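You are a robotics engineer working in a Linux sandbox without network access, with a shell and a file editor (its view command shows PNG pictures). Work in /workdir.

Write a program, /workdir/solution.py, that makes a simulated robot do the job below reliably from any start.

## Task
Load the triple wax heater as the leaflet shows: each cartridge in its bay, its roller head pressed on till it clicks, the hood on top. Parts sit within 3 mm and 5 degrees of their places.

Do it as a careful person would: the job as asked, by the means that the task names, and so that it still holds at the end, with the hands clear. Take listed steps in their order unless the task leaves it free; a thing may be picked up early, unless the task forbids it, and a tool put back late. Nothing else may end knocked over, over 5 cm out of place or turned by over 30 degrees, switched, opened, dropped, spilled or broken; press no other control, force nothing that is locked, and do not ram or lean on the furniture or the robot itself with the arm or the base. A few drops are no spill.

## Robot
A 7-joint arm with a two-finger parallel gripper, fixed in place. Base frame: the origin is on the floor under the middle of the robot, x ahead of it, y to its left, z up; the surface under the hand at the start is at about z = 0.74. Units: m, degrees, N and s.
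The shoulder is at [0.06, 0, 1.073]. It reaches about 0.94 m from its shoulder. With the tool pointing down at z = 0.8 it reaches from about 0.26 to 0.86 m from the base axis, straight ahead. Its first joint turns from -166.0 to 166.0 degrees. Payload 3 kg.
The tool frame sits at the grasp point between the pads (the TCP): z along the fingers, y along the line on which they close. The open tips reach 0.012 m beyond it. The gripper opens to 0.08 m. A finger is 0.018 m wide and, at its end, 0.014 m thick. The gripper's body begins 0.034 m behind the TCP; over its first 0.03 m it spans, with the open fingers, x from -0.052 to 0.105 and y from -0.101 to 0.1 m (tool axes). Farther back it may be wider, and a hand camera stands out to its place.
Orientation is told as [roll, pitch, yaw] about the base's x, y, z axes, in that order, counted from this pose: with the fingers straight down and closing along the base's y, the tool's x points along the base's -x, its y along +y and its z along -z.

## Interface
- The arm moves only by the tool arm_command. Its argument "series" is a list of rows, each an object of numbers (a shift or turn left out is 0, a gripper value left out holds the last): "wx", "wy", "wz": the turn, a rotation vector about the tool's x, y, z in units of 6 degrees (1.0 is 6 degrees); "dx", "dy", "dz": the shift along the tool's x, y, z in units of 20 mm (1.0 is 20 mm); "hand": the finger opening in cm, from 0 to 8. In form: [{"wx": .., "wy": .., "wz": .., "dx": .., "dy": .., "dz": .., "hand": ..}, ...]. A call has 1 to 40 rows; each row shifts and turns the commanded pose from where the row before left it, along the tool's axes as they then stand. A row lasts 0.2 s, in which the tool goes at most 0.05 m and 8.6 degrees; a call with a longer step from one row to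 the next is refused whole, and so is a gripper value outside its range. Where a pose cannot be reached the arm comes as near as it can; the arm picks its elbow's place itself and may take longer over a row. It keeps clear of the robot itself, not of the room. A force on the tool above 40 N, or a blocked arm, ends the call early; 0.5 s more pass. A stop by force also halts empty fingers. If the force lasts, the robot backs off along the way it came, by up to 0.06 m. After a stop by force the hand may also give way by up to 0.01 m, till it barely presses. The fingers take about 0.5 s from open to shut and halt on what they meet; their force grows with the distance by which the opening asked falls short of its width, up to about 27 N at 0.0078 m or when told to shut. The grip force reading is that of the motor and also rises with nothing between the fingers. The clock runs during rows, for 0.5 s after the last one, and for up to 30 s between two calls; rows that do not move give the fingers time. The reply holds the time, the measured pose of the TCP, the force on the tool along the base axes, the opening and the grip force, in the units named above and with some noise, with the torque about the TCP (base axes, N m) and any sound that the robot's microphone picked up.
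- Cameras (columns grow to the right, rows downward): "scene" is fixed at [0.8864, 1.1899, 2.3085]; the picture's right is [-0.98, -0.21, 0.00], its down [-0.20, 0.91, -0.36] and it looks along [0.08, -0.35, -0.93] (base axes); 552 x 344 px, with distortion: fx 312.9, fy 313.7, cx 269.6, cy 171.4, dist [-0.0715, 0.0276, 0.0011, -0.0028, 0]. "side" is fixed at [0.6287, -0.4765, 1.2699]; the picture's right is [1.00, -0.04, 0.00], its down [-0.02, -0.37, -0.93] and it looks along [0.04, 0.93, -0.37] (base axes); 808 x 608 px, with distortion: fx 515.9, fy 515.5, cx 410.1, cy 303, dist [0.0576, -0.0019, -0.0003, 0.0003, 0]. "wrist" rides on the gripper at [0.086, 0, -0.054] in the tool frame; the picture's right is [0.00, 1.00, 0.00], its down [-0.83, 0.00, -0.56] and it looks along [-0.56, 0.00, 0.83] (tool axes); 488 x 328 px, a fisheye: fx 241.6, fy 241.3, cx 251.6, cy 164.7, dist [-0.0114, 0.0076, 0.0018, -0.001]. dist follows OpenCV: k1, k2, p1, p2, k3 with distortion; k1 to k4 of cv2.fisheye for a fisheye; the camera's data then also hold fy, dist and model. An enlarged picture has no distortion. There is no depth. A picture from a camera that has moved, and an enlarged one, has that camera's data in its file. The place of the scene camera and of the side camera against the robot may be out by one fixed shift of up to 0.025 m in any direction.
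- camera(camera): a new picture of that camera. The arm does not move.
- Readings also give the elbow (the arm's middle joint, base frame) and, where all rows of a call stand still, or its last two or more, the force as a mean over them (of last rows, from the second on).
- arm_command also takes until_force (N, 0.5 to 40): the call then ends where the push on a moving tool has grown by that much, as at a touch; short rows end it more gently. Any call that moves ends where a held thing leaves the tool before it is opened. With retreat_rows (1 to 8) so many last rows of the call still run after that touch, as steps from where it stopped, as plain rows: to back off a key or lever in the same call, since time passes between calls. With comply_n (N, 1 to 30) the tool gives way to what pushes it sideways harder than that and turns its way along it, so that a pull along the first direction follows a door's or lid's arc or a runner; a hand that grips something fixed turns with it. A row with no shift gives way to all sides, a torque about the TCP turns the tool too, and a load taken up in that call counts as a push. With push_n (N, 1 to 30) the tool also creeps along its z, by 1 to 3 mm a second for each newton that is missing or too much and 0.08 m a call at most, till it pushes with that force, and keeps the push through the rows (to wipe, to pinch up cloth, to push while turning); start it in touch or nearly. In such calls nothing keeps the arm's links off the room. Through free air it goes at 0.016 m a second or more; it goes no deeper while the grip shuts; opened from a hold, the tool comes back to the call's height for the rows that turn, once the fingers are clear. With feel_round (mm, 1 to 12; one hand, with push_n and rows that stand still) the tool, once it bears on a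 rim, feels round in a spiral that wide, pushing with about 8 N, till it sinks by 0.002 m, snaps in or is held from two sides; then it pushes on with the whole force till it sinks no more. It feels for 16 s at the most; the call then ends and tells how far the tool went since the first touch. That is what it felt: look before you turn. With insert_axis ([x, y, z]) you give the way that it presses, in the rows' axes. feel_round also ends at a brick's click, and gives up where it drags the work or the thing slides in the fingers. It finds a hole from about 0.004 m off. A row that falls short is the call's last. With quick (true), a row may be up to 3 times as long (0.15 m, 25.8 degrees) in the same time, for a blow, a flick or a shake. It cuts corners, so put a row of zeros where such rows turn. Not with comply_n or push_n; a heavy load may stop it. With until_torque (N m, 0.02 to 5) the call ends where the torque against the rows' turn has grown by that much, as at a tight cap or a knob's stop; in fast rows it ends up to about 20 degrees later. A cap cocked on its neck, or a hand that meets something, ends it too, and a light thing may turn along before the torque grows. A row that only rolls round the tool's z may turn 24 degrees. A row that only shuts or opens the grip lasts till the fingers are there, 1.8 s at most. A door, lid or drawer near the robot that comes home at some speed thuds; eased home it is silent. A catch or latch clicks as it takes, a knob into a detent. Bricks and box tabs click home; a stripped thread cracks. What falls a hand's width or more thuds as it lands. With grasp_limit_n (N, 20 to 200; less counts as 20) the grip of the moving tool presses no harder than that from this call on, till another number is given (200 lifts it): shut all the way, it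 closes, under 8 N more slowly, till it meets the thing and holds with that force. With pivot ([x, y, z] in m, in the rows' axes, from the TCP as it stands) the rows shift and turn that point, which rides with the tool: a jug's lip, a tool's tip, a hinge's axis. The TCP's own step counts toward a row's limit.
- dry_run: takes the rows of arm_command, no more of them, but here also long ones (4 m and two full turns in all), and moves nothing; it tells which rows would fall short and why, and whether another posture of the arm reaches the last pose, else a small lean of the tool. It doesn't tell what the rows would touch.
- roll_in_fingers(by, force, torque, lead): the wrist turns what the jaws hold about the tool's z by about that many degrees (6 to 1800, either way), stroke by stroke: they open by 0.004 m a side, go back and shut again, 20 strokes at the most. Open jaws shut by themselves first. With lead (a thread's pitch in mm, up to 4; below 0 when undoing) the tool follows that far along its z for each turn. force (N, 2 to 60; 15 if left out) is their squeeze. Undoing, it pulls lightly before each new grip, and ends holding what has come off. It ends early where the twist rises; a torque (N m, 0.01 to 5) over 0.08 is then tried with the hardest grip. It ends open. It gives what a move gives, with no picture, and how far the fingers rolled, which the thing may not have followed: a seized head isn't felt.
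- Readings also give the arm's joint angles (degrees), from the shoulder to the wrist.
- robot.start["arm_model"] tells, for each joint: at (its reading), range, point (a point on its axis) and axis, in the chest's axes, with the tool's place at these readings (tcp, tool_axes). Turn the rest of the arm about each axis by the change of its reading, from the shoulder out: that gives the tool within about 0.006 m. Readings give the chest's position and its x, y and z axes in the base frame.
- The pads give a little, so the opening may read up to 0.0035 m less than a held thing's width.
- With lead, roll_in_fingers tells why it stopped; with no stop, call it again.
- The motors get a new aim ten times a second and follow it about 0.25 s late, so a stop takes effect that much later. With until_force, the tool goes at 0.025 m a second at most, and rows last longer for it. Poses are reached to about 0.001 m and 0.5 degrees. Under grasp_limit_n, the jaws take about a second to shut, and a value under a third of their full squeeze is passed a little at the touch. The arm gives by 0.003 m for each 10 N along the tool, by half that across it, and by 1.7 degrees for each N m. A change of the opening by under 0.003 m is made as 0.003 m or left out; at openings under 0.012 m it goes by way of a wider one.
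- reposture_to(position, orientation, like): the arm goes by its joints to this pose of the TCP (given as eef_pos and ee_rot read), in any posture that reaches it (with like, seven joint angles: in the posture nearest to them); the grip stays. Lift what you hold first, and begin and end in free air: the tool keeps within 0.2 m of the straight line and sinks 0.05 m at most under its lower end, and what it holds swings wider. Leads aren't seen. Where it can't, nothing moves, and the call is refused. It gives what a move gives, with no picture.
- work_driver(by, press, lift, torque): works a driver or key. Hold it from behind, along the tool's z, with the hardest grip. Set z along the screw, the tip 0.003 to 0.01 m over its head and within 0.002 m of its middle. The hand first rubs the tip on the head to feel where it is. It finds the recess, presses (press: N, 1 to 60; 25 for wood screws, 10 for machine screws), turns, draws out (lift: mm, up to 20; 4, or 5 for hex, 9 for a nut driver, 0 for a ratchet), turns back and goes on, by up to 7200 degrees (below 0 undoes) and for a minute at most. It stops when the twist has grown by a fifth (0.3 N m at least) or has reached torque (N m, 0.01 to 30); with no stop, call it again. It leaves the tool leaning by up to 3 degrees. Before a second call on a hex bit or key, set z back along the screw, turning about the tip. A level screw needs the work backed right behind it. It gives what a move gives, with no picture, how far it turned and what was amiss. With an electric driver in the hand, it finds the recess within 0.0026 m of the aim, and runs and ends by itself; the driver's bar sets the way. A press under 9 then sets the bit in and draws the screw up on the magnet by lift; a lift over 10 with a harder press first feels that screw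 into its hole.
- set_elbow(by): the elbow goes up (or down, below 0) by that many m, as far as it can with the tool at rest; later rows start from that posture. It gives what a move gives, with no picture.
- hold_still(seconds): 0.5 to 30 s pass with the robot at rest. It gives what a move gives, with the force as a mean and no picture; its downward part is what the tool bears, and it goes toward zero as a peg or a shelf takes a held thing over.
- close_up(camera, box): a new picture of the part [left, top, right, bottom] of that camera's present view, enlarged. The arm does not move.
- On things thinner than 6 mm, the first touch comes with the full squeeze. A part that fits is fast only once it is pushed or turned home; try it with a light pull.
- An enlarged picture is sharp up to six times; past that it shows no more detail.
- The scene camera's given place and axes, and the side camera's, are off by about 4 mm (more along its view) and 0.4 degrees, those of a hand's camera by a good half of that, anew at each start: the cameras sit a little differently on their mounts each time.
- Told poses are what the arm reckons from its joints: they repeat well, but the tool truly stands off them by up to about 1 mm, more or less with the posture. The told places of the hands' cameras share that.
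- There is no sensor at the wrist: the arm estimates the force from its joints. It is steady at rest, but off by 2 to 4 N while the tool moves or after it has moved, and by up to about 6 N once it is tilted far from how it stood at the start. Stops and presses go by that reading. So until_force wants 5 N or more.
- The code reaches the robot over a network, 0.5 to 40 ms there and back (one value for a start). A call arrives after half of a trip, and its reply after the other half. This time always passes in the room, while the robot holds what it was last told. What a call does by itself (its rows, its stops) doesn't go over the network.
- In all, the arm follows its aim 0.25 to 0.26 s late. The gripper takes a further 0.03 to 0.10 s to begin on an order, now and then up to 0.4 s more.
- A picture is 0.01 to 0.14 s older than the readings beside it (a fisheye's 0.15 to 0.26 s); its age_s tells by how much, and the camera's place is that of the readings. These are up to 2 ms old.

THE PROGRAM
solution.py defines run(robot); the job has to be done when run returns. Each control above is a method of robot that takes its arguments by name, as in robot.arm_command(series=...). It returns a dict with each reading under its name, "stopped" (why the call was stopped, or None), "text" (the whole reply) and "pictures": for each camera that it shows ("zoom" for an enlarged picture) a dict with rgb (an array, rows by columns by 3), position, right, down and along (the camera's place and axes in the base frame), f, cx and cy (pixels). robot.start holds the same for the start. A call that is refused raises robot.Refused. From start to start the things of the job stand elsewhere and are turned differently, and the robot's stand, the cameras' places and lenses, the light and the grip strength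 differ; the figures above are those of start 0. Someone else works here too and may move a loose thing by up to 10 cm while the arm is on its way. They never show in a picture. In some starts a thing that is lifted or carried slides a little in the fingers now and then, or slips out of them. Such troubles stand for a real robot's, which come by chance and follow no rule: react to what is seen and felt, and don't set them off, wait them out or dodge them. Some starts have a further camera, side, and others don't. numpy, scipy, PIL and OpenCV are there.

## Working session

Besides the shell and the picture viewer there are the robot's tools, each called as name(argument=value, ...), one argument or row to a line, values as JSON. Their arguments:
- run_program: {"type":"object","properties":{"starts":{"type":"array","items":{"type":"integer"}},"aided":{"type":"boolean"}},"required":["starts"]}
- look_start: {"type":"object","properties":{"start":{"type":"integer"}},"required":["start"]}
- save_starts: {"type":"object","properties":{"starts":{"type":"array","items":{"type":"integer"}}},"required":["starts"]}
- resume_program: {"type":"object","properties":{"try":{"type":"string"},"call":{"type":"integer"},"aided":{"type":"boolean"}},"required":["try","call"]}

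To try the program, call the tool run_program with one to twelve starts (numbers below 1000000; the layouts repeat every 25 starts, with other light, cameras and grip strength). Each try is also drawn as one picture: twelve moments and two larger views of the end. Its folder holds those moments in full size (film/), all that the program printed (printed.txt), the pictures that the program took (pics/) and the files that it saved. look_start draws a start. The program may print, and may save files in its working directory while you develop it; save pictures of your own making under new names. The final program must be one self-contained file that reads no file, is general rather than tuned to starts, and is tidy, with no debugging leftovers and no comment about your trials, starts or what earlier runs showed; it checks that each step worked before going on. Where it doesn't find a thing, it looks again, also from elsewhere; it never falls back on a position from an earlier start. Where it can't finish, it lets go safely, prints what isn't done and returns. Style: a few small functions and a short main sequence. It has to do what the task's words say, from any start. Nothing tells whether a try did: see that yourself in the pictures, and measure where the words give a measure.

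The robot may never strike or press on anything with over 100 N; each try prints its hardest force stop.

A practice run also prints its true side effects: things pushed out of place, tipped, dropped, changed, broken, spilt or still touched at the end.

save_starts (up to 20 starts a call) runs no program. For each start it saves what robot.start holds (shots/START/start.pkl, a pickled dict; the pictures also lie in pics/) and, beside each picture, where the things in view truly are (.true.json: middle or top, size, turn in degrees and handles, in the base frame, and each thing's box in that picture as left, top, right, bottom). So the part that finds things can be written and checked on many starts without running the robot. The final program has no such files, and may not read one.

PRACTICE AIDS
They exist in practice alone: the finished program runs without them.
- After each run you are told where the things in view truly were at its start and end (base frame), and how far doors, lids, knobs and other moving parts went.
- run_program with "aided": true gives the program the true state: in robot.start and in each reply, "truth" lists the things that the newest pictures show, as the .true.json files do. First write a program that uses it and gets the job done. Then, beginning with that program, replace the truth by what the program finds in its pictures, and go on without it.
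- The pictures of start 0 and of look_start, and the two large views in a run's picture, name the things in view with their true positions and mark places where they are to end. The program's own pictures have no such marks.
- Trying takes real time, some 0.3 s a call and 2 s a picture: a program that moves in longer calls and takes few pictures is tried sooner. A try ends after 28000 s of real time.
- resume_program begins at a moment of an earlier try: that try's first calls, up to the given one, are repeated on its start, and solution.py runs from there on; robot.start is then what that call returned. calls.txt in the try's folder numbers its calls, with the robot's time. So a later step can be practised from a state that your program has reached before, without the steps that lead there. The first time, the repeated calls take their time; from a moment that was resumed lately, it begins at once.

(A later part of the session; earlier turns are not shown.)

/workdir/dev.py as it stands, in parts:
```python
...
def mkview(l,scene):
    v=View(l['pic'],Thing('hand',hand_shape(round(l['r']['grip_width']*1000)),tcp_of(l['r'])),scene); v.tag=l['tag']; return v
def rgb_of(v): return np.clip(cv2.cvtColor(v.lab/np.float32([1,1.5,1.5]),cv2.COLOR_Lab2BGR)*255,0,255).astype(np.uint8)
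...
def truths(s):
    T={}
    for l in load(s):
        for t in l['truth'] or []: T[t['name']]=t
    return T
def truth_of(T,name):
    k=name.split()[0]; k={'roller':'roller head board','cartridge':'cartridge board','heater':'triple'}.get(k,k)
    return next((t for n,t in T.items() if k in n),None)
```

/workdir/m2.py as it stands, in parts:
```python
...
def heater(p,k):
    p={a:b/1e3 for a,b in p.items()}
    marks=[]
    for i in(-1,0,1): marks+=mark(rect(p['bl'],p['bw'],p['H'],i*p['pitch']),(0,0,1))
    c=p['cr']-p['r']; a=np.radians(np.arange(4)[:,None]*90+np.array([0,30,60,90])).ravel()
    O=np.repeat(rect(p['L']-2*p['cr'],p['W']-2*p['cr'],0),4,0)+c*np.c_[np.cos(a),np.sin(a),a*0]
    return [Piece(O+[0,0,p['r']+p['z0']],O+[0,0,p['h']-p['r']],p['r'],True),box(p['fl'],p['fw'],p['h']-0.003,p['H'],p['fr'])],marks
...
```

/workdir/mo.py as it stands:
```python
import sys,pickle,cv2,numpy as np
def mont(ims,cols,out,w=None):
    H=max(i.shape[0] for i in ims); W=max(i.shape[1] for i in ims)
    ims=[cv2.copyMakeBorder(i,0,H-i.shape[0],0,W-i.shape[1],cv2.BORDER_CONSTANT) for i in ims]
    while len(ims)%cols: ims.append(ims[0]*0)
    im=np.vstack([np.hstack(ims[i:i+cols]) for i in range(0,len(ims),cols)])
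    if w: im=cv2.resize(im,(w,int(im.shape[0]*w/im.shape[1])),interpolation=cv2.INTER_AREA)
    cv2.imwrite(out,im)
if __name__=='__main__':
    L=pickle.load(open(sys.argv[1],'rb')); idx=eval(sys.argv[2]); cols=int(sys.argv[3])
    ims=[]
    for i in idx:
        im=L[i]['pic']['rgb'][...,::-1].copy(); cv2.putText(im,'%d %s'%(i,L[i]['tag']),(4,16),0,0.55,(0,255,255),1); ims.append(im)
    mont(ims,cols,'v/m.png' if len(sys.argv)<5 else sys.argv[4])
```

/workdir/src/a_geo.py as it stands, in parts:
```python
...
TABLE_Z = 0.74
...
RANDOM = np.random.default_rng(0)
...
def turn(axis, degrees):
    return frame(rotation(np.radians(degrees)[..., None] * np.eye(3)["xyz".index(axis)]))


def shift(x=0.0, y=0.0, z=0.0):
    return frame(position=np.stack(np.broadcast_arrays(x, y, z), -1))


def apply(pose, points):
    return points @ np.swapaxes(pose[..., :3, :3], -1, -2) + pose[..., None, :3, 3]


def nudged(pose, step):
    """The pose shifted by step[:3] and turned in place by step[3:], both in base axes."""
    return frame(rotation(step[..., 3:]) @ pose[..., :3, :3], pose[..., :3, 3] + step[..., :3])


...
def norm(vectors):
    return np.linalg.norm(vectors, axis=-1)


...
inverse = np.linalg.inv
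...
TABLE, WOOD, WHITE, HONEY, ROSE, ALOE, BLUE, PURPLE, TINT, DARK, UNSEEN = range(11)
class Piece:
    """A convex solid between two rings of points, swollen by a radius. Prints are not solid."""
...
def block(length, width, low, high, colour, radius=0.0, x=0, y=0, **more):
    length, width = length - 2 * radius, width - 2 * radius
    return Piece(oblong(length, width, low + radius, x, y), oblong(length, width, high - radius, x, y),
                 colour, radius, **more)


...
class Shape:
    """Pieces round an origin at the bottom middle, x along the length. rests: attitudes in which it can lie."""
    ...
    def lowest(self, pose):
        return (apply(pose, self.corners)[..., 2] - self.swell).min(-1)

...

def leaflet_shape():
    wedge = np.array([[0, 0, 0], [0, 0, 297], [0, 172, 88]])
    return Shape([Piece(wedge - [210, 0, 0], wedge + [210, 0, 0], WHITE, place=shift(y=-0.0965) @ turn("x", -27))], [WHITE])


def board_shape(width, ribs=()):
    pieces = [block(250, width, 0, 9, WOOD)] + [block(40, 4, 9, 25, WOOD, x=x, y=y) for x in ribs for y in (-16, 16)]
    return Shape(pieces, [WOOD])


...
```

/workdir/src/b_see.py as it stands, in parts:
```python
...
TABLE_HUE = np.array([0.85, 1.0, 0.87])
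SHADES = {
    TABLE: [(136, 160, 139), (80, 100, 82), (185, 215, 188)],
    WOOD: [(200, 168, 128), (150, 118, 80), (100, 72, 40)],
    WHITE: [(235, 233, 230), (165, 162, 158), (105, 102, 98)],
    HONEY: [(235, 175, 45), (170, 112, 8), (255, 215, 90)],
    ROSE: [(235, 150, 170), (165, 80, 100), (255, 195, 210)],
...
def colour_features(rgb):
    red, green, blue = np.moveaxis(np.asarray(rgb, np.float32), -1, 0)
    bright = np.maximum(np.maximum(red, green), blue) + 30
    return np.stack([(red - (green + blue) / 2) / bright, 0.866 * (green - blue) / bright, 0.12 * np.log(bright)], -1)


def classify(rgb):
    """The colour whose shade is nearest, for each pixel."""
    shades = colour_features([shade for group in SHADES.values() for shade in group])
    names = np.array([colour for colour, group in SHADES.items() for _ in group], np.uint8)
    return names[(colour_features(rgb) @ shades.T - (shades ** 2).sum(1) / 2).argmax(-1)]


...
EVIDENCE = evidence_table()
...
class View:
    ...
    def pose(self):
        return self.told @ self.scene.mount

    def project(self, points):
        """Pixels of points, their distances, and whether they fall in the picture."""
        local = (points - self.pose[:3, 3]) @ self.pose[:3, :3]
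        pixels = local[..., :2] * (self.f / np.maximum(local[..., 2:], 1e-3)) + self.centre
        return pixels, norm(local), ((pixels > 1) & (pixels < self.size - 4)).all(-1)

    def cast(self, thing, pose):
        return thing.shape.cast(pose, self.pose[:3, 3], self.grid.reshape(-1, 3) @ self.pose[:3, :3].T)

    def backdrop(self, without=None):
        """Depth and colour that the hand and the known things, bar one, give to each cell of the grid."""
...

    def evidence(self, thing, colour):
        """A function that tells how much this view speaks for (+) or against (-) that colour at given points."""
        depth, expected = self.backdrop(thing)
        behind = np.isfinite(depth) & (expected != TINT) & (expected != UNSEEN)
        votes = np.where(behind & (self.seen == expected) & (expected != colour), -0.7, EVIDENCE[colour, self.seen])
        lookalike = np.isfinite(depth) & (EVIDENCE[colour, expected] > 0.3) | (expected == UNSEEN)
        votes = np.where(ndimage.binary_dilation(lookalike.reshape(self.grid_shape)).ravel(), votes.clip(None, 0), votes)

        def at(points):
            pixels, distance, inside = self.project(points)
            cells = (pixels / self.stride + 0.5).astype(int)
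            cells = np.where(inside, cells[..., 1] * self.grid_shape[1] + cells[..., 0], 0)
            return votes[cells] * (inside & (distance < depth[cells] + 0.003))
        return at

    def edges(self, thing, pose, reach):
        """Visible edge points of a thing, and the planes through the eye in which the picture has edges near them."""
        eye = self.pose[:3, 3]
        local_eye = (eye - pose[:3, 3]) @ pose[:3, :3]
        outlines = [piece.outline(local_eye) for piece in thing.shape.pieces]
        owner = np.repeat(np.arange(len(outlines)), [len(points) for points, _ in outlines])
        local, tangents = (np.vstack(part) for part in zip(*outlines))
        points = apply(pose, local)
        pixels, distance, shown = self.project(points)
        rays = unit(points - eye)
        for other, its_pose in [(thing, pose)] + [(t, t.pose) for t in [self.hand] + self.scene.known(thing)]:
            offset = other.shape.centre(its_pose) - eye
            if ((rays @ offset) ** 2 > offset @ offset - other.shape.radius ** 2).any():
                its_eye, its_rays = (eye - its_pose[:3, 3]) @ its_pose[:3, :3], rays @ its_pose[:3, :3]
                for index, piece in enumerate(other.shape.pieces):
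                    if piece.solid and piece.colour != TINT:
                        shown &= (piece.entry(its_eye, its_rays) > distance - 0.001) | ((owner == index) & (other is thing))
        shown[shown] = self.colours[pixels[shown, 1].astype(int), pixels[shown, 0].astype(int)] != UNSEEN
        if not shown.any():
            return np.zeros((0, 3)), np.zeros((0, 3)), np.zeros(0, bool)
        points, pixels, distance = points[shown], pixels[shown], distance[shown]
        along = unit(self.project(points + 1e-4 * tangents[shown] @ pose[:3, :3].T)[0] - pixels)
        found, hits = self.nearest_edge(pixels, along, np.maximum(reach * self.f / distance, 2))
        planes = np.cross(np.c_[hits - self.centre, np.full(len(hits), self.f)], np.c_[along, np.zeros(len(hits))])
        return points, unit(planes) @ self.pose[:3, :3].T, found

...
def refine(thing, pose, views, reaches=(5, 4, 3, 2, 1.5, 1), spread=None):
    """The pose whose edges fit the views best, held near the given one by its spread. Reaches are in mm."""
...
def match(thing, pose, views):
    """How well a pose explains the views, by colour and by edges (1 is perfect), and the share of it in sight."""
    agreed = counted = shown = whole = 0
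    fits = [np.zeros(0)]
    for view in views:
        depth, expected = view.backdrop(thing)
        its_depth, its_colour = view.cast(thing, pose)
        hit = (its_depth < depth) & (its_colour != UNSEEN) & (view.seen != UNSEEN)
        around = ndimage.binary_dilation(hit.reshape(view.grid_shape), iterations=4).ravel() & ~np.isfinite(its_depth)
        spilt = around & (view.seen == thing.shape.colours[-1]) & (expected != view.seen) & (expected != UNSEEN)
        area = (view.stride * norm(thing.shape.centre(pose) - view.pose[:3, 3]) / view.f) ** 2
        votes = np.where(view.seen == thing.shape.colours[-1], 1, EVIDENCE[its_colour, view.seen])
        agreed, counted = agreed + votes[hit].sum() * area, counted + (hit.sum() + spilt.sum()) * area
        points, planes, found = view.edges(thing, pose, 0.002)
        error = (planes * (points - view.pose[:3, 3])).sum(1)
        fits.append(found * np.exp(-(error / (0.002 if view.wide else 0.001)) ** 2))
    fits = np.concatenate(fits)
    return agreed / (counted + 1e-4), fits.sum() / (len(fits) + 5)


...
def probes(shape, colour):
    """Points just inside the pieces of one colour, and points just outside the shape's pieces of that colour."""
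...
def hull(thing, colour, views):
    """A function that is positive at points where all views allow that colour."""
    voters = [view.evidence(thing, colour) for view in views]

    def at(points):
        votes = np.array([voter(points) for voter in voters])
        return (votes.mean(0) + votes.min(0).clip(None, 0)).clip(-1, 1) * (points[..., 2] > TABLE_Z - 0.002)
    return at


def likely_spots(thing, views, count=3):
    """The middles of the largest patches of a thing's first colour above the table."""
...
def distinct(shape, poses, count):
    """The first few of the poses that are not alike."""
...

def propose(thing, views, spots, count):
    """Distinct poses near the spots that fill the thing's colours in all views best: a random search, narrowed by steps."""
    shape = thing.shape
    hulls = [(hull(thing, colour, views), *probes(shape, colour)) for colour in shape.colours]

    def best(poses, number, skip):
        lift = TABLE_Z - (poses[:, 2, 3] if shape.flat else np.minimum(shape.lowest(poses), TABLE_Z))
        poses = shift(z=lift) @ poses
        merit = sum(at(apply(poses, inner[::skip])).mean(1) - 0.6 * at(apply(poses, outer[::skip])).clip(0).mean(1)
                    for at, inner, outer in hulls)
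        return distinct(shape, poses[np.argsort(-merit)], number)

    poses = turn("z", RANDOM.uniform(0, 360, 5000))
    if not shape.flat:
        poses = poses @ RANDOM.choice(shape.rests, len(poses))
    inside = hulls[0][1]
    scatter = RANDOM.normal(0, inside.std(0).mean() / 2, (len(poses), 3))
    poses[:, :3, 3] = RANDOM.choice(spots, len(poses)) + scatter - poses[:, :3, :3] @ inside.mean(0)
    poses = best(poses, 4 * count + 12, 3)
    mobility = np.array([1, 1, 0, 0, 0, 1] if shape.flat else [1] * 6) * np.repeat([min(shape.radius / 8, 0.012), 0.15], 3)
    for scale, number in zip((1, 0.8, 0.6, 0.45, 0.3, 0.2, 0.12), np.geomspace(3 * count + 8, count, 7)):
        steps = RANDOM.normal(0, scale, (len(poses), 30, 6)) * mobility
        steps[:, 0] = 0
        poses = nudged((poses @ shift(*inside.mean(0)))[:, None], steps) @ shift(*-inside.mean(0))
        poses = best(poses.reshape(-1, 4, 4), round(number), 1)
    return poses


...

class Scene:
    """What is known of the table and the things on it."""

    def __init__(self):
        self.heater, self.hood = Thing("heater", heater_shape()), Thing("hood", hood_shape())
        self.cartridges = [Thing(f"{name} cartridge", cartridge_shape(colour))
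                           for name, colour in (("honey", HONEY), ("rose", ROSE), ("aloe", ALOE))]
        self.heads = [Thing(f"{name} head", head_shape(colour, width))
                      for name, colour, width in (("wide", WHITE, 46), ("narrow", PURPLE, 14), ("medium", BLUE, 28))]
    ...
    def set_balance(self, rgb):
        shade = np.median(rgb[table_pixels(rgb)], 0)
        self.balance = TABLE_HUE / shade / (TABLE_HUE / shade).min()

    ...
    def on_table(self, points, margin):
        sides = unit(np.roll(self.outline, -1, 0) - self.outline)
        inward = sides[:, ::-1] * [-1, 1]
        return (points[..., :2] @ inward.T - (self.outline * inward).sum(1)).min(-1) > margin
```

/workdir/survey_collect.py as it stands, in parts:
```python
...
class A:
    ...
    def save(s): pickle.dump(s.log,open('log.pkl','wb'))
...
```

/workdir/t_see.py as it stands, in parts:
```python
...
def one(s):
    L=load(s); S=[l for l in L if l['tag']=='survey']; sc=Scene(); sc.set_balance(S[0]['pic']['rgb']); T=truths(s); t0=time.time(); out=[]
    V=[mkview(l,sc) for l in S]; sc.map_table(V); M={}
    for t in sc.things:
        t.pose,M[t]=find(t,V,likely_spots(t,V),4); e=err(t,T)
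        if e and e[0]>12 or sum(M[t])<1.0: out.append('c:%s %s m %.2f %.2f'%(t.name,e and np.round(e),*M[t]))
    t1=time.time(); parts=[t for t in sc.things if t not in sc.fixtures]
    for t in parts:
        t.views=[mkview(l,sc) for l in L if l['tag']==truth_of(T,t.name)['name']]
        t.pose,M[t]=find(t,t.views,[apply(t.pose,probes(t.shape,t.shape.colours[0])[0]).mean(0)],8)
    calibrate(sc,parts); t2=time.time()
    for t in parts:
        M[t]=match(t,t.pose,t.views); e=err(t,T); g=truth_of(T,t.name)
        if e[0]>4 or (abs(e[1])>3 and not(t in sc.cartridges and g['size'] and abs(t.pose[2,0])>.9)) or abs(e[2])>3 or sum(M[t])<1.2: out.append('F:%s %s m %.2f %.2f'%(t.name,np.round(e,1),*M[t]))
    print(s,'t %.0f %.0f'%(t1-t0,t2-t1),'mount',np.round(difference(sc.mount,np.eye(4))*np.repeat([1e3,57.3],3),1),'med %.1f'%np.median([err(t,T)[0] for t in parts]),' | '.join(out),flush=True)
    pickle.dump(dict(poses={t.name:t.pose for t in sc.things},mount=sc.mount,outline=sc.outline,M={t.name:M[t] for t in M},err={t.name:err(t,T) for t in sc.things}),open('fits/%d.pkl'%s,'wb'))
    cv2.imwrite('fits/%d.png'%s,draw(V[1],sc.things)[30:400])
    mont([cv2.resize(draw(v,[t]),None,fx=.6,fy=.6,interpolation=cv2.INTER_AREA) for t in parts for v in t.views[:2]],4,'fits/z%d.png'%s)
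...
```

run_program(
  starts=[25,26,27,28,29,31,32,33,35,39,41,46],
  aided=true,
)

```text
start 25: the program ran to its end; ended at 15 s after 31 calls; force stops 0; side effects: none; picture: runs/013_start25/film.png
truly, at the start (base frame, m): triple wax heater middle [0.414, 0.416, 0.782], turned -37.0 degrees; honey wax cartridge middle [0.272, 0.661, 0.803], turned -45.0 degrees; rose wax cartridge middle [0.192, 0.577, 0.752], turned -59.0 degrees; aloe wax cartridge middle [0.09, 0.796, 0.752], turned 34.0 degrees; clear hood middle [0.789, 0.278, 0.797], turned 2.0 degrees; wide roller head middle [0.639, 0.166, 0.751], turned 142.0 degrees; narrow roller head middle [0.537, 0.28, 0.757], turned -163.0 degrees; medium roller head middle [0.59, 0.347, 0.76], turned -30.0 degrees
truly, at the end (base frame, m): triple wax heater middle [0.414, 0.416, 0.782], turned -37.0 degrees; honey wax cartridge middle [0.272, 0.661, 0.803], turned -45.0 degrees; rose wax cartridge middle [0.192, 0.577, 0.752], turned -59.0 degrees; aloe wax cartridge middle [0.09, 0.796, 0.752], turned 34.0 degrees; clear hood middle [0.789, 0.278, 0.797], turned 2.0 degrees; wide roller head middle [0.639, 0.166, 0.751], turned 142.0 degrees; narrow roller head middle [0.537, 0.28, 0.757], turned -163.0 degrees; medium roller head middle [0.59, 0.347, 0.76], turned -30.0 degrees; roller head board middle [0.668, 0.279, 0.744], turned -45.0 degrees

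start 26: the program ran to its end; ended at 18 s after 34 calls; force stops 0; side effects: none; picture: runs/013_start26/film.png
truly, at the start (base frame, m): triple wax heater middle [0.417, 0.488, 0.782], turned -45.0 degrees; honey wax cartridge middle [0.245, 0.655, 0.794], turned -168.0 degrees; rose wax cartridge middle [0.402, 0.755, 0.752], turned 123.0 degrees; aloe wax cartridge middle [0.128, 0.716, 0.752], turned 134.0 degrees; clear hood middle [0.697, 0.378, 0.797], turned -45.0 degrees; wide roller head middle [0.671, 0.219, 0.757], turned -167.0 degrees; narrow roller head middle [0.522, 0.355, 0.755], turned 30.0 degrees; medium roller head middle [0.559, 0.317, 0.755], turned -81.0 degrees
truly, at the end (base frame, m): triple wax heater middle [0.417, 0.488, 0.782], turned -45.0 degrees; honey wax cartridge middle [0.245, 0.655, 0.794], turned -168.0 degrees; rose wax cartridge middle [0.402, 0.755, 0.752], turned 123.0 degrees; aloe wax cartridge middle [0.128, 0.716, 0.752], turned 134.0 degrees; clear hood middle [0.697, 0.378, 0.797], turned -45.0 degrees; wide roller head middle [0.671, 0.219, 0.757], turned -167.0 degrees; narrow roller head middle [0.522, 0.355, 0.755], turned 30.0 degrees; medium roller head middle [0.559, 0.317, 0.755], turned -81.0 degrees; roller head board middle [0.668, 0.35, 0.744], turned -45.0 degrees

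start 27: the program ran to its end; ended at 16 s after 33 calls; force stops 0; side effects: none; picture: runs/013_start27/film.png
truly, at the start (base frame, m): triple wax heater middle [0.575, 0.111, 0.782], turned -117.0 degrees; honey wax cartridge middle [0.61, 0.375, 0.803], turned -90.0 degrees; rose wax cartridge middle [0.538, 0.346, 0.794], turned -63.0 degrees; aloe wax cartridge middle [0.502, 0.45, 0.752], turned 110.0 degrees; clear hood middle [0.659, -0.277, 0.797], turned -88.0 degrees; wide roller head middle [0.544, -0.287, 0.76], turned -80.0 degrees; narrow roller head middle [0.592, -0.057, 0.761], turned -100.0 degrees; medium roller head middle [0.544, -0.162, 0.76], turned -166.0 degrees
truly, at the end (base frame, m): triple wax heater middle [0.575, 0.111, 0.782], turned -117.0 degrees; honey wax cartridge middle [0.61, 0.375, 0.803], turned -90.0 degrees; rose wax cartridge middle [0.538, 0.346, 0.794], turned -63.0 degrees; aloe wax cartridge middle [0.502, 0.45, 0.752], turned 110.0 degrees; clear hood middle [0.659, -0.277, 0.797], turned -88.0 degrees; wide roller head middle [0.544, -0.287, 0.76], turned -80.0 degrees; narrow roller head middle [0.592, -0.057, 0.761], turned -100.0 degrees; medium roller head middle [0.544, -0.162, 0.76], turned -166.0 degrees; roller head board middle [0.62, -0.175, 0.744], turned -90.0 degrees

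start 28: the program ran to its end; ended at 15 s after 34 calls; force stops 0; side effects: none; picture: runs/013_start28/film.png
truly, at the start (base frame, m): triple wax heater middle [0.335, 0.556, 0.782], turned -32.0 degrees; honey wax cartridge middle [0.202, 0.803, 0.803], turned -45.0 degrees; rose wax cartridge middle [0.161, 0.67, 0.768], turned 50.0 degrees; aloe wax cartridge middle [0.123, 0.78, 0.794], turned 124.0 degrees; clear hood middle [0.715, 0.427, 0.797], turned -103.0 degrees; wide roller head middle [0.626, 0.294, 0.76], turned -91.0 degrees; narrow roller head middle [0.487, 0.385, 0.755], turned 39.0 degrees; medium roller head middle [0.551, 0.364, 0.76], turned 52.0 degrees
truly, at the end (base frame, m): triple wax heater middle [0.335, 0.556, 0.782], turned -32.0 degrees; honey wax cartridge middle [0.202, 0.803, 0.803], turned -45.0 degrees; rose wax cartridge middle [0.161, 0.67, 0.768], turned 50.0 degrees; aloe wax cartridge middle [0.123, 0.78, 0.794], turned 124.0 degrees; clear hood middle [0.715, 0.427, 0.797], turned -103.0 degrees; wide roller head middle [0.626, 0.294, 0.76], turned -91.0 degrees; narrow roller head middle [0.487, 0.385, 0.755], turned 39.0 degrees; medium roller head middle [0.551, 0.364, 0.76], turned 52.0 degrees; roller head board middle [0.598, 0.421, 0.744], turned -45.0 degrees

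start 29: the program ran to its end; ended at 15 s after 33 calls; force stops 0; side effects: none; picture: runs/013_start29/film.png
truly, at the start (base frame, m): triple wax heater middle [0.309, 0.517, 0.782], turned -41.0 degrees; honey wax cartridge middle [0.133, 0.632, 0.752], turned -15.0 degrees; rose wax cartridge middle [0.227, 0.706, 0.803], turned -45.0 degrees; aloe wax cartridge middle [0.035, 0.781, 0.794], turned 96.0 degrees; clear hood middle [0.688, 0.387, 0.792], turned -58.0 degrees; wide roller head middle [0.564, 0.278, 0.76], turned -132.0 degrees; narrow roller head middle [0.44, 0.379, 0.757], turned -149.0 degrees; medium roller head middle [0.492, 0.316, 0.754], turned 105.0 degrees
truly, at the end (base frame, m): triple wax heater middle [0.309, 0.517, 0.782], turned -41.0 degrees; honey wax cartridge middle [0.133, 0.632, 0.752], turned -15.0 degrees; rose wax cartridge middle [0.227, 0.706, 0.803], turned -45.0 degrees; aloe wax cartridge middle [0.035, 0.781, 0.794], turned 96.0 degrees; clear hood middle [0.688, 0.387, 0.792], turned -58.0 degrees; wide roller head middle [0.564, 0.278, 0.76], turned -132.0 degrees; narrow roller head middle [0.44, 0.379, 0.757], turned -149.0 degrees; medium roller head middle [0.492, 0.316, 0.754], turned 105.0 degrees; roller head board middle [0.562, 0.385, 0.744], turned -45.0 degrees

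start 31: the program ran to its end; ended at 15 s after 33 calls; force stops 0; side effects: none; picture: runs/013_start31/film.png
truly, at the start (base frame, m): triple wax heater middle [0.573, -0.024, 0.782], turned -38.0 degrees; honey wax cartridge middle [0.61, 0.275, 0.803], turned -90.0 degrees; rose wax cartridge middle [0.637, 0.157, 0.803], turned -146.0 degrees; aloe wax cartridge middle [0.527, 0.393, 0.794], turned -4.0 degrees; clear hood middle [0.66, -0.275, 0.797], turned -90.0 degrees; wide roller head middle [0.547, -0.386, 0.76], turned -163.0 degrees; narrow roller head middle [0.572, -0.189, 0.766], turned -90.0 degrees; medium roller head middle [0.589, -0.252, 0.76], turned -114.0 degrees; cartridge board middle [0.61, 0.275, 0.752], turned -90.0 degrees
truly, at the end (base frame, m): triple wax heater middle [0.573, -0.024, 0.782], turned -38.0 degrees; honey wax cartridge middle [0.61, 0.275, 0.803], turned -90.0 degrees; rose wax cartridge middle [0.637, 0.157, 0.803], turned -146.0 degrees; aloe wax cartridge middle [0.527, 0.393, 0.794], turned -4.0 degrees; clear hood middle [0.66, -0.275, 0.797], turned -90.0 degrees; wide roller head middle [0.547, -0.386, 0.76], turned -163.0 degrees; narrow roller head middle [0.572, -0.189, 0.766], turned -90.0 degrees; medium roller head middle [0.589, -0.252, 0.76], turned -114.0 degrees; roller head board middle [0.62, -0.275, 0.744], turned -90.0 degrees

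start 32: the program ran to its end; ended at 15 s after 32 calls; force stops 0; side effects: none; picture: runs/013_start32/film.png
truly, at the start (base frame, m): triple wax heater middle [0.448, 0.448, 0.782], turned -40.0 degrees; honey wax cartridge middle [0.299, 0.596, 0.794], turned -41.0 degrees; rose wax cartridge middle [0.368, 0.636, 0.803], turned -45.0 degrees; aloe wax cartridge middle [0.141, 0.631, 0.794], turned 20.0 degrees; clear hood middle [0.785, 0.291, 0.797], turned -30.0 degrees; wide roller head middle [0.712, 0.179, 0.757], turned -35.0 degrees; narrow roller head middle [0.588, 0.286, 0.751], turned 118.0 degrees; medium roller head middle [0.67, 0.281, 0.766], turned -45.0 degrees; cartridge board middle [0.308, 0.696, 0.752], turned -45.0 degrees
truly, at the end (base frame, m): triple wax heater middle [0.448, 0.448, 0.782], turned -40.0 degrees; honey wax cartridge middle [0.299, 0.596, 0.794], turned -41.0 degrees; rose wax cartridge middle [0.368, 0.636, 0.803], turned -45.0 degrees; aloe wax cartridge middle [0.141, 0.631, 0.794], turned 20.0 degrees; clear hood middle [0.785, 0.291, 0.797], turned -30.0 degrees; wide roller head middle [0.712, 0.179, 0.757], turned -35.0 degrees; narrow roller head middle [0.588, 0.286, 0.751], turned 118.0 degrees; medium roller head middle [0.67, 0.281, 0.766], turned -45.0 degrees; roller head board middle [0.704, 0.315, 0.744], turned -45.0 degrees

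start 33: the program ran to its end; ended at 17 s after 34 calls; force stops 0; side effects: none; picture: runs/013_start33/film.png
truly, at the start (base frame, m): triple wax heater middle [0.285, 0.566, 0.782], turned -86.0 degrees; honey wax cartridge middle [0.152, 0.671, 0.794], turned 79.0 degrees; rose wax cartridge middle [0.192, 0.742, 0.803], turned -45.0 degrees; aloe wax cartridge middle [0.07, 0.717, 0.752], turned -176.0 degrees; clear hood middle [0.628, 0.375, 0.797], turned -44.0 degrees; wide roller head middle [0.578, 0.328, 0.76], turned -150.0 degrees; narrow roller head middle [0.439, 0.427, 0.761], turned -152.0 degrees; medium roller head middle [0.472, 0.378, 0.76], turned -123.0 degrees
truly, at the end (base frame, m): triple wax heater middle [0.285, 0.566, 0.782], turned -86.0 degrees; honey wax cartridge middle [0.152, 0.671, 0.794], turned 79.0 degrees; rose wax cartridge middle [0.192, 0.742, 0.803], turned -45.0 degrees; aloe wax cartridge middle [0.07, 0.717, 0.752], turned -176.0 degrees; clear hood middle [0.628, 0.375, 0.797], turned -44.0 degrees; wide roller head middle [0.578, 0.328, 0.76], turned -150.0 degrees; narrow roller head middle [0.439, 0.427, 0.761], turned -152.0 degrees; medium roller head middle [0.472, 0.378, 0.76], turned -123.0 degrees; roller head board middle [0.527, 0.421, 0.744], turned -45.0 degrees

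start 35: the program ran to its end; ended at 17 s after 34 calls; force stops 0; side effects: none; picture: runs/013_start35/film.png
truly, at the start (base frame, m): triple wax heater middle [0.414, 0.589, 0.782], turned 32.0 degrees; honey wax cartridge middle [0.272, 0.803, 0.803], turned -45.0 degrees; rose wax cartridge middle [0.194, 0.741, 0.752], turned -94.0 degrees; aloe wax cartridge middle [0.142, 0.83, 0.794], turned -164.0 degrees; clear hood middle [0.772, 0.365, 0.797], turned 126.0 degrees; wide roller head middle [0.667, 0.282, 0.753], turned 119.0 degrees; narrow roller head middle [0.594, 0.464, 0.761], turned -65.0 degrees; medium roller head middle [0.574, 0.375, 0.751], turned 134.0 degrees
truly, at the end (base frame, m): triple wax heater middle [0.414, 0.589, 0.782], turned 32.0 degrees; honey wax cartridge middle [0.272, 0.803, 0.803], turned -45.0 degrees; rose wax cartridge middle [0.194, 0.741, 0.752], turned -94.0 degrees; aloe wax cartridge middle [0.142, 0.83, 0.794], turned -164.0 degrees; clear hood middle [0.772, 0.365, 0.797], turned 126.0 degrees; wide roller head middle [0.667, 0.282, 0.753], turned 119.0 degrees; narrow roller head middle [0.594, 0.464, 0.761], turned -65.0 degrees; medium roller head middle [0.574, 0.375, 0.751], turned 134.0 degrees; roller head board middle [0.668, 0.421, 0.744], turned -45.0 degrees

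start 39: the program ran to its end; ended at 14 s after 33 calls; force stops 0; side effects: none; picture: runs/013_start39/film.png
truly, at the start (base frame, m): triple wax heater middle [0.366, 0.441, 0.782], turned -42.0 degrees; honey wax cartridge middle [0.225, 0.675, 0.803], turned -41.0 degrees; rose wax cartridge middle [0.29, 0.618, 0.803], turned -41.0 degrees; aloe wax cartridge middle [0.065, 0.796, 0.752], turned 66.0 degrees; clear hood middle [0.661, 0.343, 0.797], turned -45.0 degrees; wide roller head middle [0.663, 0.153, 0.753], turned 2.0 degrees; narrow roller head middle [0.519, 0.351, 0.761], turned 1.0 degrees; medium roller head middle [0.599, 0.281, 0.766], turned -45.0 degrees; cartridge board middle [0.225, 0.674, 0.752], turned -41.0 degrees
truly, at the end (base frame, m): triple wax heater middle [0.366, 0.441, 0.782], turned -42.0 degrees; honey wax cartridge middle [0.225, 0.675, 0.803], turned -41.0 degrees; rose wax cartridge middle [0.29, 0.618, 0.803], turned -41.0 degrees; aloe wax cartridge middle [0.065, 0.796, 0.752], turned 66.0 degrees; clear hood middle [0.661, 0.343, 0.797], turned -45.0 degrees; wide roller head middle [0.663, 0.153, 0.753], turned 2.0 degrees; narrow roller head middle [0.519, 0.351, 0.761], turned 1.0 degrees; medium roller head middle [0.599, 0.281, 0.766], turned -45.0 degrees; roller head board middle [0.633, 0.315, 0.744], turned -45.0 degrees

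start 41: the program ran to its end; ended at 15 s after 35 calls; force stops 0; side effects: none; picture: runs/013_start41/film.png
truly, at the start (base frame, m): triple wax heater middle [0.409, 0.611, 0.782], turned 22.0 degrees; honey wax cartridge middle [0.373, 0.713, 0.752], turned -119.0 degrees; rose wax cartridge middle [0.208, 0.709, 0.752], turned -170.0 degrees; aloe wax cartridge middle [0.124, 0.835, 0.794], turned -101.0 degrees; clear hood middle [0.661, 0.484, 0.797], turned -45.0 degrees; wide roller head middle [0.691, 0.345, 0.76], turned 72.0 degrees; narrow roller head middle [0.483, 0.47, 0.753], turned 105.0 degrees; medium roller head middle [0.576, 0.461, 0.76], turned 48.0 degrees
truly, at the end (base frame, m): triple wax heater middle [0.409, 0.611, 0.782], turned 22.0 degrees; honey wax cartridge middle [0.373, 0.713, 0.752], turned -119.0 degrees; rose wax cartridge middle [0.208, 0.709, 0.752], turned -170.0 degrees; aloe wax cartridge middle [0.124, 0.835, 0.794], turned -101.0 degrees; clear hood middle [0.661, 0.484, 0.797], turned -45.0 degrees; wide roller head middle [0.691, 0.345, 0.76], turned 72.0 degrees; narrow roller head middle [0.483, 0.47, 0.753], turned 105.0 degrees; medium roller head middle [0.576, 0.461, 0.76], turned 48.0 degrees

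start 46: the program ran to its end; ended at 16 s after 33 calls; force stops 0; side effects: none; picture: runs/013_start46/film.png
truly, at the start (base frame, m): triple wax heater middle [0.385, 0.498, 0.782], turned 9.0 degrees; honey wax cartridge middle [0.202, 0.624, 0.758], turned -103.0 degrees; rose wax cartridge middle [0.179, 0.568, 0.752], turned 80.0 degrees; aloe wax cartridge middle [0.097, 0.709, 0.752], turned -156.0 degrees; clear hood middle [0.63, 0.382, 0.797], turned -46.0 degrees; wide roller head middle [0.61, 0.213, 0.757], turned 55.0 degrees; narrow roller head middle [0.521, 0.348, 0.761], turned 42.0 degrees; medium roller head middle [0.567, 0.32, 0.766], turned -46.0 degrees; cartridge board middle [0.202, 0.732, 0.752], turned -45.0 degrees
truly, at the end (base frame, m): triple wax heater middle [0.385, 0.498, 0.782], turned 9.0 degrees; honey wax cartridge middle [0.202, 0.624, 0.758], turned -103.0 degrees; rose wax cartridge middle [0.179, 0.568, 0.752], turned 80.0 degrees; aloe wax cartridge middle [0.097, 0.709, 0.752], turned -156.0 degrees; clear hood middle [0.63, 0.382, 0.797], turned -46.0 degrees; wide roller head middle [0.61, 0.213, 0.757], turned 55.0 degrees; narrow roller head middle [0.521, 0.348, 0.761], turned 42.0 degrees; medium roller head middle [0.567, 0.32, 0.766], turned -46.0 degrees; roller head board middle [0.602, 0.354, 0.744], turned -46.0 degrees
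```

```bash
cd /workdir && cat > surv.py <<'E'
import pickle,glob
def load(s):
    d='runs/%s_start%d'%('010' if s<12 else '011' if s<24 else '012' if s==24 else '013',s)
    return pickle.load(open(d+'/log.pkl','rb'))
RING=[25,26,27,28,29,31,32,33,35,39,41,46]
E
cat > harvest.py <<'E'
import os; os.environ['OMP_NUM_THREADS']=os.environ['OPENBLAS_NUM_THREADS']='1'
from dev import *
def one(s):
    if not os.path.exists('fits/%d.pkl'%s): return []
    F=pickle.load(open('fits/%d.pkl'%s,'rb')); L=load(s); sc=Scene(); sc.set_balance([l for l in L if l['tag']=='survey'][1]['pic']['rgb']); sc.mount=F['mount']; sc.outline=F['outline']; T=truths(s); good=set(); out=[]
    for t in sc.things:
        t.pose=F['poses'][t.name]; e=F['err'][t.name]
        if t in sc.fixtures or (e[0]<5 and abs(e[2])<4): good.add(t)
    for l in L:
        v=mkview(l,sc); depth,exp=v.backdrop(); rgb=(rgb_of(v)[::v.stride,::v.stride,::-1].reshape(-1,3)*sc.balance).clip(0,255)
        rays=v.grid.reshape(-1,3)@v.pose[:3,:3].T; X=v.pose[:3,3]+rays*((0.74-v.pose[2,3])/np.minimum(rays[:,2:],-.05)); ok=(v.seen!=UNSEEN)&(np.isfinite(depth)|sc.on_table(X,0.02))
        for t in sc.things:
            if t not in good:
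                o=np.array(truth_of(T,t.name)['centre'])-v.pose[:3,3]; ok&=(rays@o)**2<o@o-(t.shape.radius+.01)**2
        for t in [sc.fixtures[0]]+sc.cartridges+[sc.heater]:
            d,c=v.casts[t][1:]; mine=np.isfinite(d)&(d<=depth)
            if t is sc.heater: ok&=~(mine&(v.pose[2,3]+rays[:,2]*np.where(mine,d,0)<0.81))
            else: ok&=~(mine&(c==WHITE))
        for c in range(DARK):
            m=ndimage.binary_erosion(((exp==c)&ok).reshape(v.grid_shape),iterations=(1 if v.wide or c==ROSE else 2)+2*(c in(TABLE,WOOD))).ravel(); i=np.flatnonzero(m)
            if len(i): i=RANDOM.choice(i,min(len(i),150 if v.wide else 60),False); out.append(np.c_[rgb[i],i*0+c,i*0+s,i*0+v.wide])
    return out
if __name__=='__main__':
    from multiprocessing import Pool
    from surv import RING
    D=np.vstack(sum(Pool(2).map(one,eval(sys.argv[1]),1),[])); np.save('colours.npy',D); print(np.bincount(D[:,3].astype(int)))
E
cat > learn.py <<'E'
from dev import *
from scipy.cluster.vq import kmeans2
from scipy.optimize import minimize
D=np.load('colours.npy'); y=D[:,3].astype(int); X=colour_features(D[:,:3]).astype(float); N='TABLE WOOD WHITE HONEY ROSE ALOE BLUE PURPLE TINT DARK'.split()
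def conf(p):
    for c in range(DARK): print('%-6s'%N[c],' '.join('%3d'%round(100*(p[y==c]==k).mean()) for k in range(10)),' worst start %.2f'%min((p[(y==c)&(D[:,4]==s)]==c).mean() for s in np.unique(D[y==c,4])))
conf(classify(D[:,:3]))
K=[5,5,4,4,5,4,3,3,5]; P=[];lab=[]
for c in range(DARK):
    _,l=kmeans2(X[y==c],K[c],minit='++',seed=1); P+=[np.median(D[y==c][l==k,:3],0) for k in range(K[c])]; lab+=[c]*K[c]
P0=np.array(P); lab=np.array(lab); i=np.concatenate([RANDOM.choice(np.flatnonzero(y==c),5000 if c==0 else 1500 if c==TINT else 3000) for c in range(DARK)]); Xi=X[i]; M=y[i][:,None]==lab
def feat(P):
    r,g,b=P.T; m=P.max(1)+30; return np.c_[(r-(g+b)/2)/m,.866*(g-b)/m,.12*np.log(m)]
def f(p):
    P=p.reshape(-1,3); F=feat(P); z=(Xi@F.T-(F**2).sum(1)/2)/0.04**2; w=np.exp(z-z.max(1,keepdims=True)); w/=w.sum(1,keepdims=True); q=(w*M).sum(1)
    G=-(w*(M-q[:,None]))/(q+.02)[:,None]/0.04**2/len(Xi); gF=G.T@Xi-G.sum(0)[:,None]*F
    g=np.stack([((feat(P+np.eye(3)[k]*.01)-F)/.01*gF).sum(1) for k in range(3)],1); lam=1.5e-6
    return -np.log(q+.02).mean()+lam*((P-P0)**2).sum(),(g+2*lam*(P-P0)).ravel()
P=np.round(minimize(f,P0.ravel(),jac=True,method='L-BFGS-B',bounds=[(0,255)]*P0.size,options=dict(maxiter=300)).x.reshape(-1,3)).astype(int)
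for c in range(DARK): SHADES[c]=sorted([tuple(map(int,p)) for p in P[lab==c]],key=max)
conf(classify(D[:,:3]))
txt='SHADES = {\n'+''.join('    %s: %s,\n'%(N[c],SHADES[c]) for c in range(10))+'}\n'; print(txt)
s=open('src/b_see.py').read(); a=s.index('SHADES = {'); b=s.index('}\n',a)+2; open('src/b_see.py','w').write(s[:a]+txt+s[b:])
E
python3 harvest.py "range(23)" && python3 learn.py
```

```text
[33990 32286 23341 14731 23468 10783 10975 12088 16217]
TABLE   97   1   2   0   0   0   0   0   0   0  worst start 0.91
WOOD     0  97   1   0   0   0   0   0   1   0  worst start 0.71
WHITE    1   0  98   0   0   0   0   0   1   0  worst start 0.93
HONEY    0   7   0  93   0   0   0   0   0   0  worst start 0.66
ROSE     0   0   3   0  91   0   0   0   6   0  worst start 0.34
ALOE     3   0   2   0   0  94   0   0   1   0  worst start 0.00
BLUE     0   0   0   0   0   0  99   0   0   0  worst start 0.96
PURPLE   0   0   1   0   0   0   0  99   0   0  worst start 0.88
TINT     0  12  27   0   0   0   0   0  61   0  worst start 0.37
TABLE   97   1   1   0   0   0   0   0   1   0  worst start 0.90
WOOD     0  99   0   0   0   0   0   0   0   0  worst start 0.92
WHITE    1   0  95   0   0   0   0   0   3   0  worst start 0.89
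HONEY    0   1   0  99   0   0   0   0   0   0  worst start 0.89
ROSE     0   0   2   0  97   0   0   0   1   0  worst start 0.67
ALOE     0   0   2   0   0  96   0   0   1   0  worst start 0.00
BLUE     0   0   0   0   0   0  99   0   0   0  worst start 0.96
PURPLE   0   0   0   0   0   0   0  99   0   0  worst start 0.95
TINT     0   1   8   0   0   0   0   0  90   0  worst start 0.79
SHADES = {
    TABLE: [(99, 121, 103), (122, 148, 130), (133, 160, 140), (160, 192, 170), (169, 196, 175)],
    WOOD: [(75, 54, 23), (129, 116, 78), (162, 154, 113), (195, 187, 141), (255, 254, 206)],
    WHITE: [(117, 117, 120), (214, 214, 215), (234, 235, 235), (254, 255, 253)],
    HONEY: [(169, 126, 12), (194, 153, 34), (236, 184, 87), (241, 213, 128)],
    ROSE: [(132, 77, 74), (183, 116, 124), (233, 163, 180), (245, 195, 211), (255, 220, 238)],
    ALOE: [(58, 114, 44), (96, 159, 83), (139, 195, 134), (180, 195, 149)],
    BLUE: [(16, 64, 113), (63, 128, 204), (105, 156, 215)],
    PURPLE: [(40, 9, 74), (96, 68, 148), (172, 142, 194)],
    TINT: [(131, 121, 114), (142, 143, 125), (163, 110, 90), (190, 135, 118), (202, 187, 176)],
    DARK: [(20, 20, 20), (40, 38, 36)],
}
```

```bash
cd /workdir && python3 - <<'E'
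s=open('src/a_geo.py').read()
a=s.index("def leaflet_shape"); b=s.index("def board_shape")
s=s[:a]+'''def leaflet_shape():
    leaning, foot = shift(y=-0.0965) @ turn("x", -27), np.array([[0, 4, 5], [0, 4, 190], [0, 172, 88]])
    return Shape([block(420, 3, 0, 297, WHITE, y=1.5, place=leaning),
                  Piece(foot - [200, 0, 0], foot + [200, 0, 0], WHITE, place=leaning)], [WHITE])


'''+s[b:]
open('src/a_geo.py','w').write(s)
s=open('src/b_see.py').read()
a=s.index("    def evidence(self"); b=s.index("    def edges(self")
s=s[:a]+'''    def votes(self, thing, colour):
        """For each cell: how much it speaks for (+) or against (-) that colour, and how far the sight is free."""
        depth, expected = self.backdrop(thing)
        opaque = np.isfinite(depth) & (expected != TINT) & (expected != UNSEEN)
        votes = np.where(opaque & (self.seen == expected) & (expected != colour), -0.7, EVIDENCE[colour, self.seen])
        lookalike = np.isfinite(depth) & (EVIDENCE[colour, expected] > 0.3) | (expected == UNSEEN)
        lookalike = ndimage.binary_dilation(lookalike.reshape(self.grid_shape), iterations=1 + self.wide)
        return np.where(lookalike.ravel(), votes.clip(None, 0), votes), depth

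    def voter(self, thing, colour):
        """A function that gives this view's votes on points in space."""
        votes, depth = self.votes(thing, colour)

        def at(points):
            pixels, distance, inside = self.project(points)
            cells = (pixels / self.stride + 0.5).astype(int)
            cells = np.where(inside, cells[..., 1] * self.grid_shape[1] + cells[..., 0], 0)
            return votes[cells] * (inside & (distance < depth[cells] + 0.003))
        return at

    def spill(self, thing, spot):
        """A function that gives the share of the thing's colour round a spot which poses leave uncovered."""
        shape, (centre, distance, _) = thing.shape, self.project(spot)
        own = ndimage.binary_opening((self.votes(thing, shape.colours[-1])[0] > 0.9).reshape(self.grid_shape))
        pixels, scale = np.argwhere(own)[:, ::-1] * self.stride, self.f / distance
        pixels = RANDOM.permutation(pixels[norm(pixels - centre) < 1.4 * shape.radius * scale])[:60]
        directions = turn("z", np.arange(0, 360, 22.5))[:, 0, :2].T

        def share(poses):
            outline = (self.project(apply(poses, shape.corners))[0] @ directions).max(1) + shape.swell.max() * scale
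            beyond = (pixels @ directions - outline[:, None]).max(-1) / scale
            return (beyond / 0.003).clip(0, 1).sum(1) / (len(pixels) + 5)
        return share

'''+s[b:]
s=s.replace("view.evidence(","view.voter(")
a=s.index("def propose("); b=s.index("class Scene:")
s=s[:a]+'''def propose(thing, views, spot, count):
    """Distinct poses near a spot that fit the thing's colours best: a random search, narrowed by steps."""
    shape = thing.shape
    hulls = [(hull(thing, colour, views), *probes(shape, colour)) for colour in shape.colours]
    spills = [] if shape.flat else [view.spill(thing, spot) for view in views]

    def best(poses, number, skip):
        poses = shift(z=TABLE_Z - (poses[:, 2, 3] if shape.flat else shape.lowest(poses).clip(None, TABLE_Z))) @ poses
        merit = sum(at(apply(poses, inner[::skip])).mean(1) - 0.5 * at(apply(poses, outer[::skip])).clip(0).mean(1)
                    for at, inner, outer in hulls) - 4 * sum(spill(poses) for spill in spills) / len(views)
        return distinct(shape, poses[np.argsort(-merit)], number)

    poses = turn("z", RANDOM.uniform(0, 360, 2500))
    if not shape.flat:
        poses = poses @ RANDOM.choice(shape.rests, len(poses))
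    inside = hulls[0][1]
    scatter = RANDOM.normal(0, inside.std(0).mean() / (2 if shape.flat else 3), (len(poses), 3))
    poses[:, :3, 3] = spot + scatter - poses[:, :3, :3] @ inside.mean(0)
    poses = best(poses, 3 * count + 10, 4)
    mobility = np.array([1, 1, 0, 0, 0, 1] if shape.flat else [1] * 6) * np.repeat([min(shape.radius / 10, 0.012), 0.1], 3)
    for scale, number in zip((1, 0.8, 0.6, 0.45, 0.3, 0.2), np.geomspace(2 * count + 6, count, 6)):
        steps = RANDOM.normal(0, scale, (len(poses), 24, 6)) * mobility
        steps[:, 0] = 0
        poses = nudged((poses @ shift(*inside.mean(0)))[:, None], steps) @ shift(*-inside.mean(0))
        poses = best(poses.reshape(-1, 4, 4), round(number), 2)
    return poses


def find(thing, views, spots, effort, jolts=0):
    """The pose near the spots that matches the views best, and its match. Stops early at a fine match."""
    def tried(pose):
        pose = refine(thing, pose, views, (8, 5, 4, 3, 2, 1.5))
        return pose, match(thing, pose, views)

    results = []
    for pose in (pose for spot in spots for pose in propose(thing, views, spot, effort)):
        results = sorted(results + [tried(pose)], key=lambda result: -sum(result[1]))
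        if sum(results[0][1]) > (1.35 if views[0].wide else 1.6):
            break
    middle = shift(*thing.shape.middle)
    for _ in range(jolts):
        if results[0][1][1] < 0.8:
            jolt = RANDOM.normal(0, 0.005, 6) / np.repeat([1, 0.7 * thing.shape.radius], 3)
            results.append(tried(nudged(results[0][0] @ middle, jolt) @ inverse(middle)))
            results.sort(key=lambda result: -sum(result[1]))
    return results[0] if results else (None, (0, 0))


def label_side(heater):
    """From -1 to 1: how clearly the views show the heater's label where its pose has it, not on the other side."""
    votes = []
    for view in heater.views:
        (depth, colour), (_, turned) = (view.cast(heater, heater.pose @ turn("z", angle)) for angle in (0, 180))
        telling = ((colour == WHITE) != (turned == WHITE)) & (depth < view.backdrop(heater)[0])
        votes.append(np.where((view.seen == WHITE) == (colour == WHITE), 1, -1)[telling])
    votes = np.concatenate(votes)
    return votes.sum() / (len(votes) + 50)


'''+s[b:]
s=s.replace("return agreed / (counted + 1e-4),","return agreed / (counted + 0.3 * thing.shape.radius ** 2),")
s=s.replace("agreed = counted = shown = whole = 0","agreed = counted = 0").replace(" (1 is perfect), and the share of it in sight."," (1 is perfect).")
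open('src/b_see.py','w').write(s)
s=open('t_see.py').read()
s=s.replace("likely_spots(t,V),4)","likely_spots(t,V),3)").replace(".mean(0)],8)\n",".mean(0)],8,8)\n        if t is sc.heater:\n            q=label_side(t); out.append('L%.2f'%q); t.pose=t.pose@turn('z',180*(q<0))\n")
s=s.replace("if e and e[0]>12 or","if e and e[0]>15 or").replace("e[0]>4 or","e[0]>3 or")
open('t_see.py','w').write(s)
E
timeout 560 python3 t_see.py "[25,26,27,28,29,31,32,33,35,39,41,46]"
```

```text
25 t 17 13 mount [-1.5 -1.  -1.2 -0.1  0.1 -0.1] med 0.9 c:leaflet None m 0.69 0.30 | c:roller board [18. -2.  0.] m 0.59 0.38 | c:wide head [441. -77. -76.] m 0.77 0.59 | L-0.89 | F:wide head [ 443.5  -43.  -110. ] m 0.00 0.00
26 t 23 21 mount [ 0.1  1.8 -0.9 -0.2  0.   0. ] med 0.9 c:leaflet None m 0.68 0.25 | L0.84
27 t 22 20 mount [ 1.1  1.  -0.1  0.   0.   0.2] med 2.1 c:leaflet None m 0.71 0.23 | L0.32 | F:honey cartridge [4.3 0.9 3.2] m 0.83 0.61
28 t 16 22 mount [-0.6  1.6  1.7  0.  -0.1 -0.1] med 0.6 c:leaflet None m 0.70 0.21 | L0.91
29 t 18 21 mount [ 0.6  1.6  0.5  0.1 -0.1 -0.1] med 4.3 c:leaflet None m 0.72 0.24 | c:cartridge board None m 0.55 0.38 | L0.81 | F:heater [2.7 0.2 0. ] m 0.67 0.48 | F:honey cartridge [ 6.3  0.3 -0.3] m 0.86 0.73 | F:rose cartridge [ 3.4 -0.2  0.3] m 0.80 0.70 | F:aloe cartridge [6.1 0.  0. ] m 0.76 0.84 | F:hood [ 3.2 -0.7  1.6] m 0.83 0.63 | F:medium head [ 4.4 -0.2  1.4] m 0.80 0.79 | F:narrow head [ 5.9 -0.4  0.5] m 0.82 0.55 | F:wide head [ 4.2  0.2 -0.1] m 0.78 0.72
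31 t 28 19 mount [-1.4  3.5 -0.5  0.3  0.1 -0.1] med 5.5 c:leaflet None m 0.68 0.30 | c:roller board [3. 0. 0.] m 0.42 0.38 | L0.90 | F:honey cartridge [ 5.5 -0.6  4.1] m 0.74 0.53 | F:rose cartridge [8.2 0.4 0.9] m 0.66 0.68 | F:hood [ 5.4 -0.2  0.6] m 0.72 0.83 | F:medium head [ 5.6 -0.   0.5] m 0.88 0.87 | F:narrow head [ 3.6 -0.4  2.4] m 0.84 0.73 | F:wide head [ 6.9 -0.9  0.5] m 0.88 0.82
32 t 18 20 mount [ 0.   1.  -3.2 -0.1 -0.3  0. ] med 1.0 c:leaflet None m 0.70 0.28 | L0.74 | F:wide head [  8.9   5.4 -23.6] m 0.80 0.44
33 t 25 20 mount [-1.   3.9  1.7  0.2  0.3  0. ] med 1.0 L0.69
35 t 13 17 mount [-1.7  0.3 -1.6  0.1 -0.   0.1] med 0.6 c:leaflet None m 0.62 0.33 | L0.63
39 t 20 18 mount [-1.1 -0.4  4.  -0.1  0.   0.1] med 0.9 c:leaflet None m 0.64 0.31 | c:cartridge board [3. 0. 0.] m 0.50 0.44 | L-0.70
41 t 17 21 mount [-0.3  1.   3.7  0.2  0.  -0. ] med 4.3 L0.51 | F:heater [3.7 0.6 0.1] m 0.70 0.66 | F:honey cartridge [4.2 0.2 0.1] m 0.86 0.72 | F:rose cartridge [4.4 0.6 0.4] m 0.82 0.58 | F:aloe cartridge [4.4 0.3 0.1] m 0.75 0.86 | F:hood [5.  0.3 0.4] m 0.83 0.61 | F:medium head [3.4 0.  2.1] m 0.86 0.65 | F:narrow head [ 3.7 -0.3  1.2] m 0.85 0.74 | F:wide head [5.4 0.4 0.7] m 0.71 0.70
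46 t 21 23 mount [ 0.   1.7 -1.5  0.3  0.   0.1] med 1.7 c:leaflet None m 0.67 0.27 | L0.83
```

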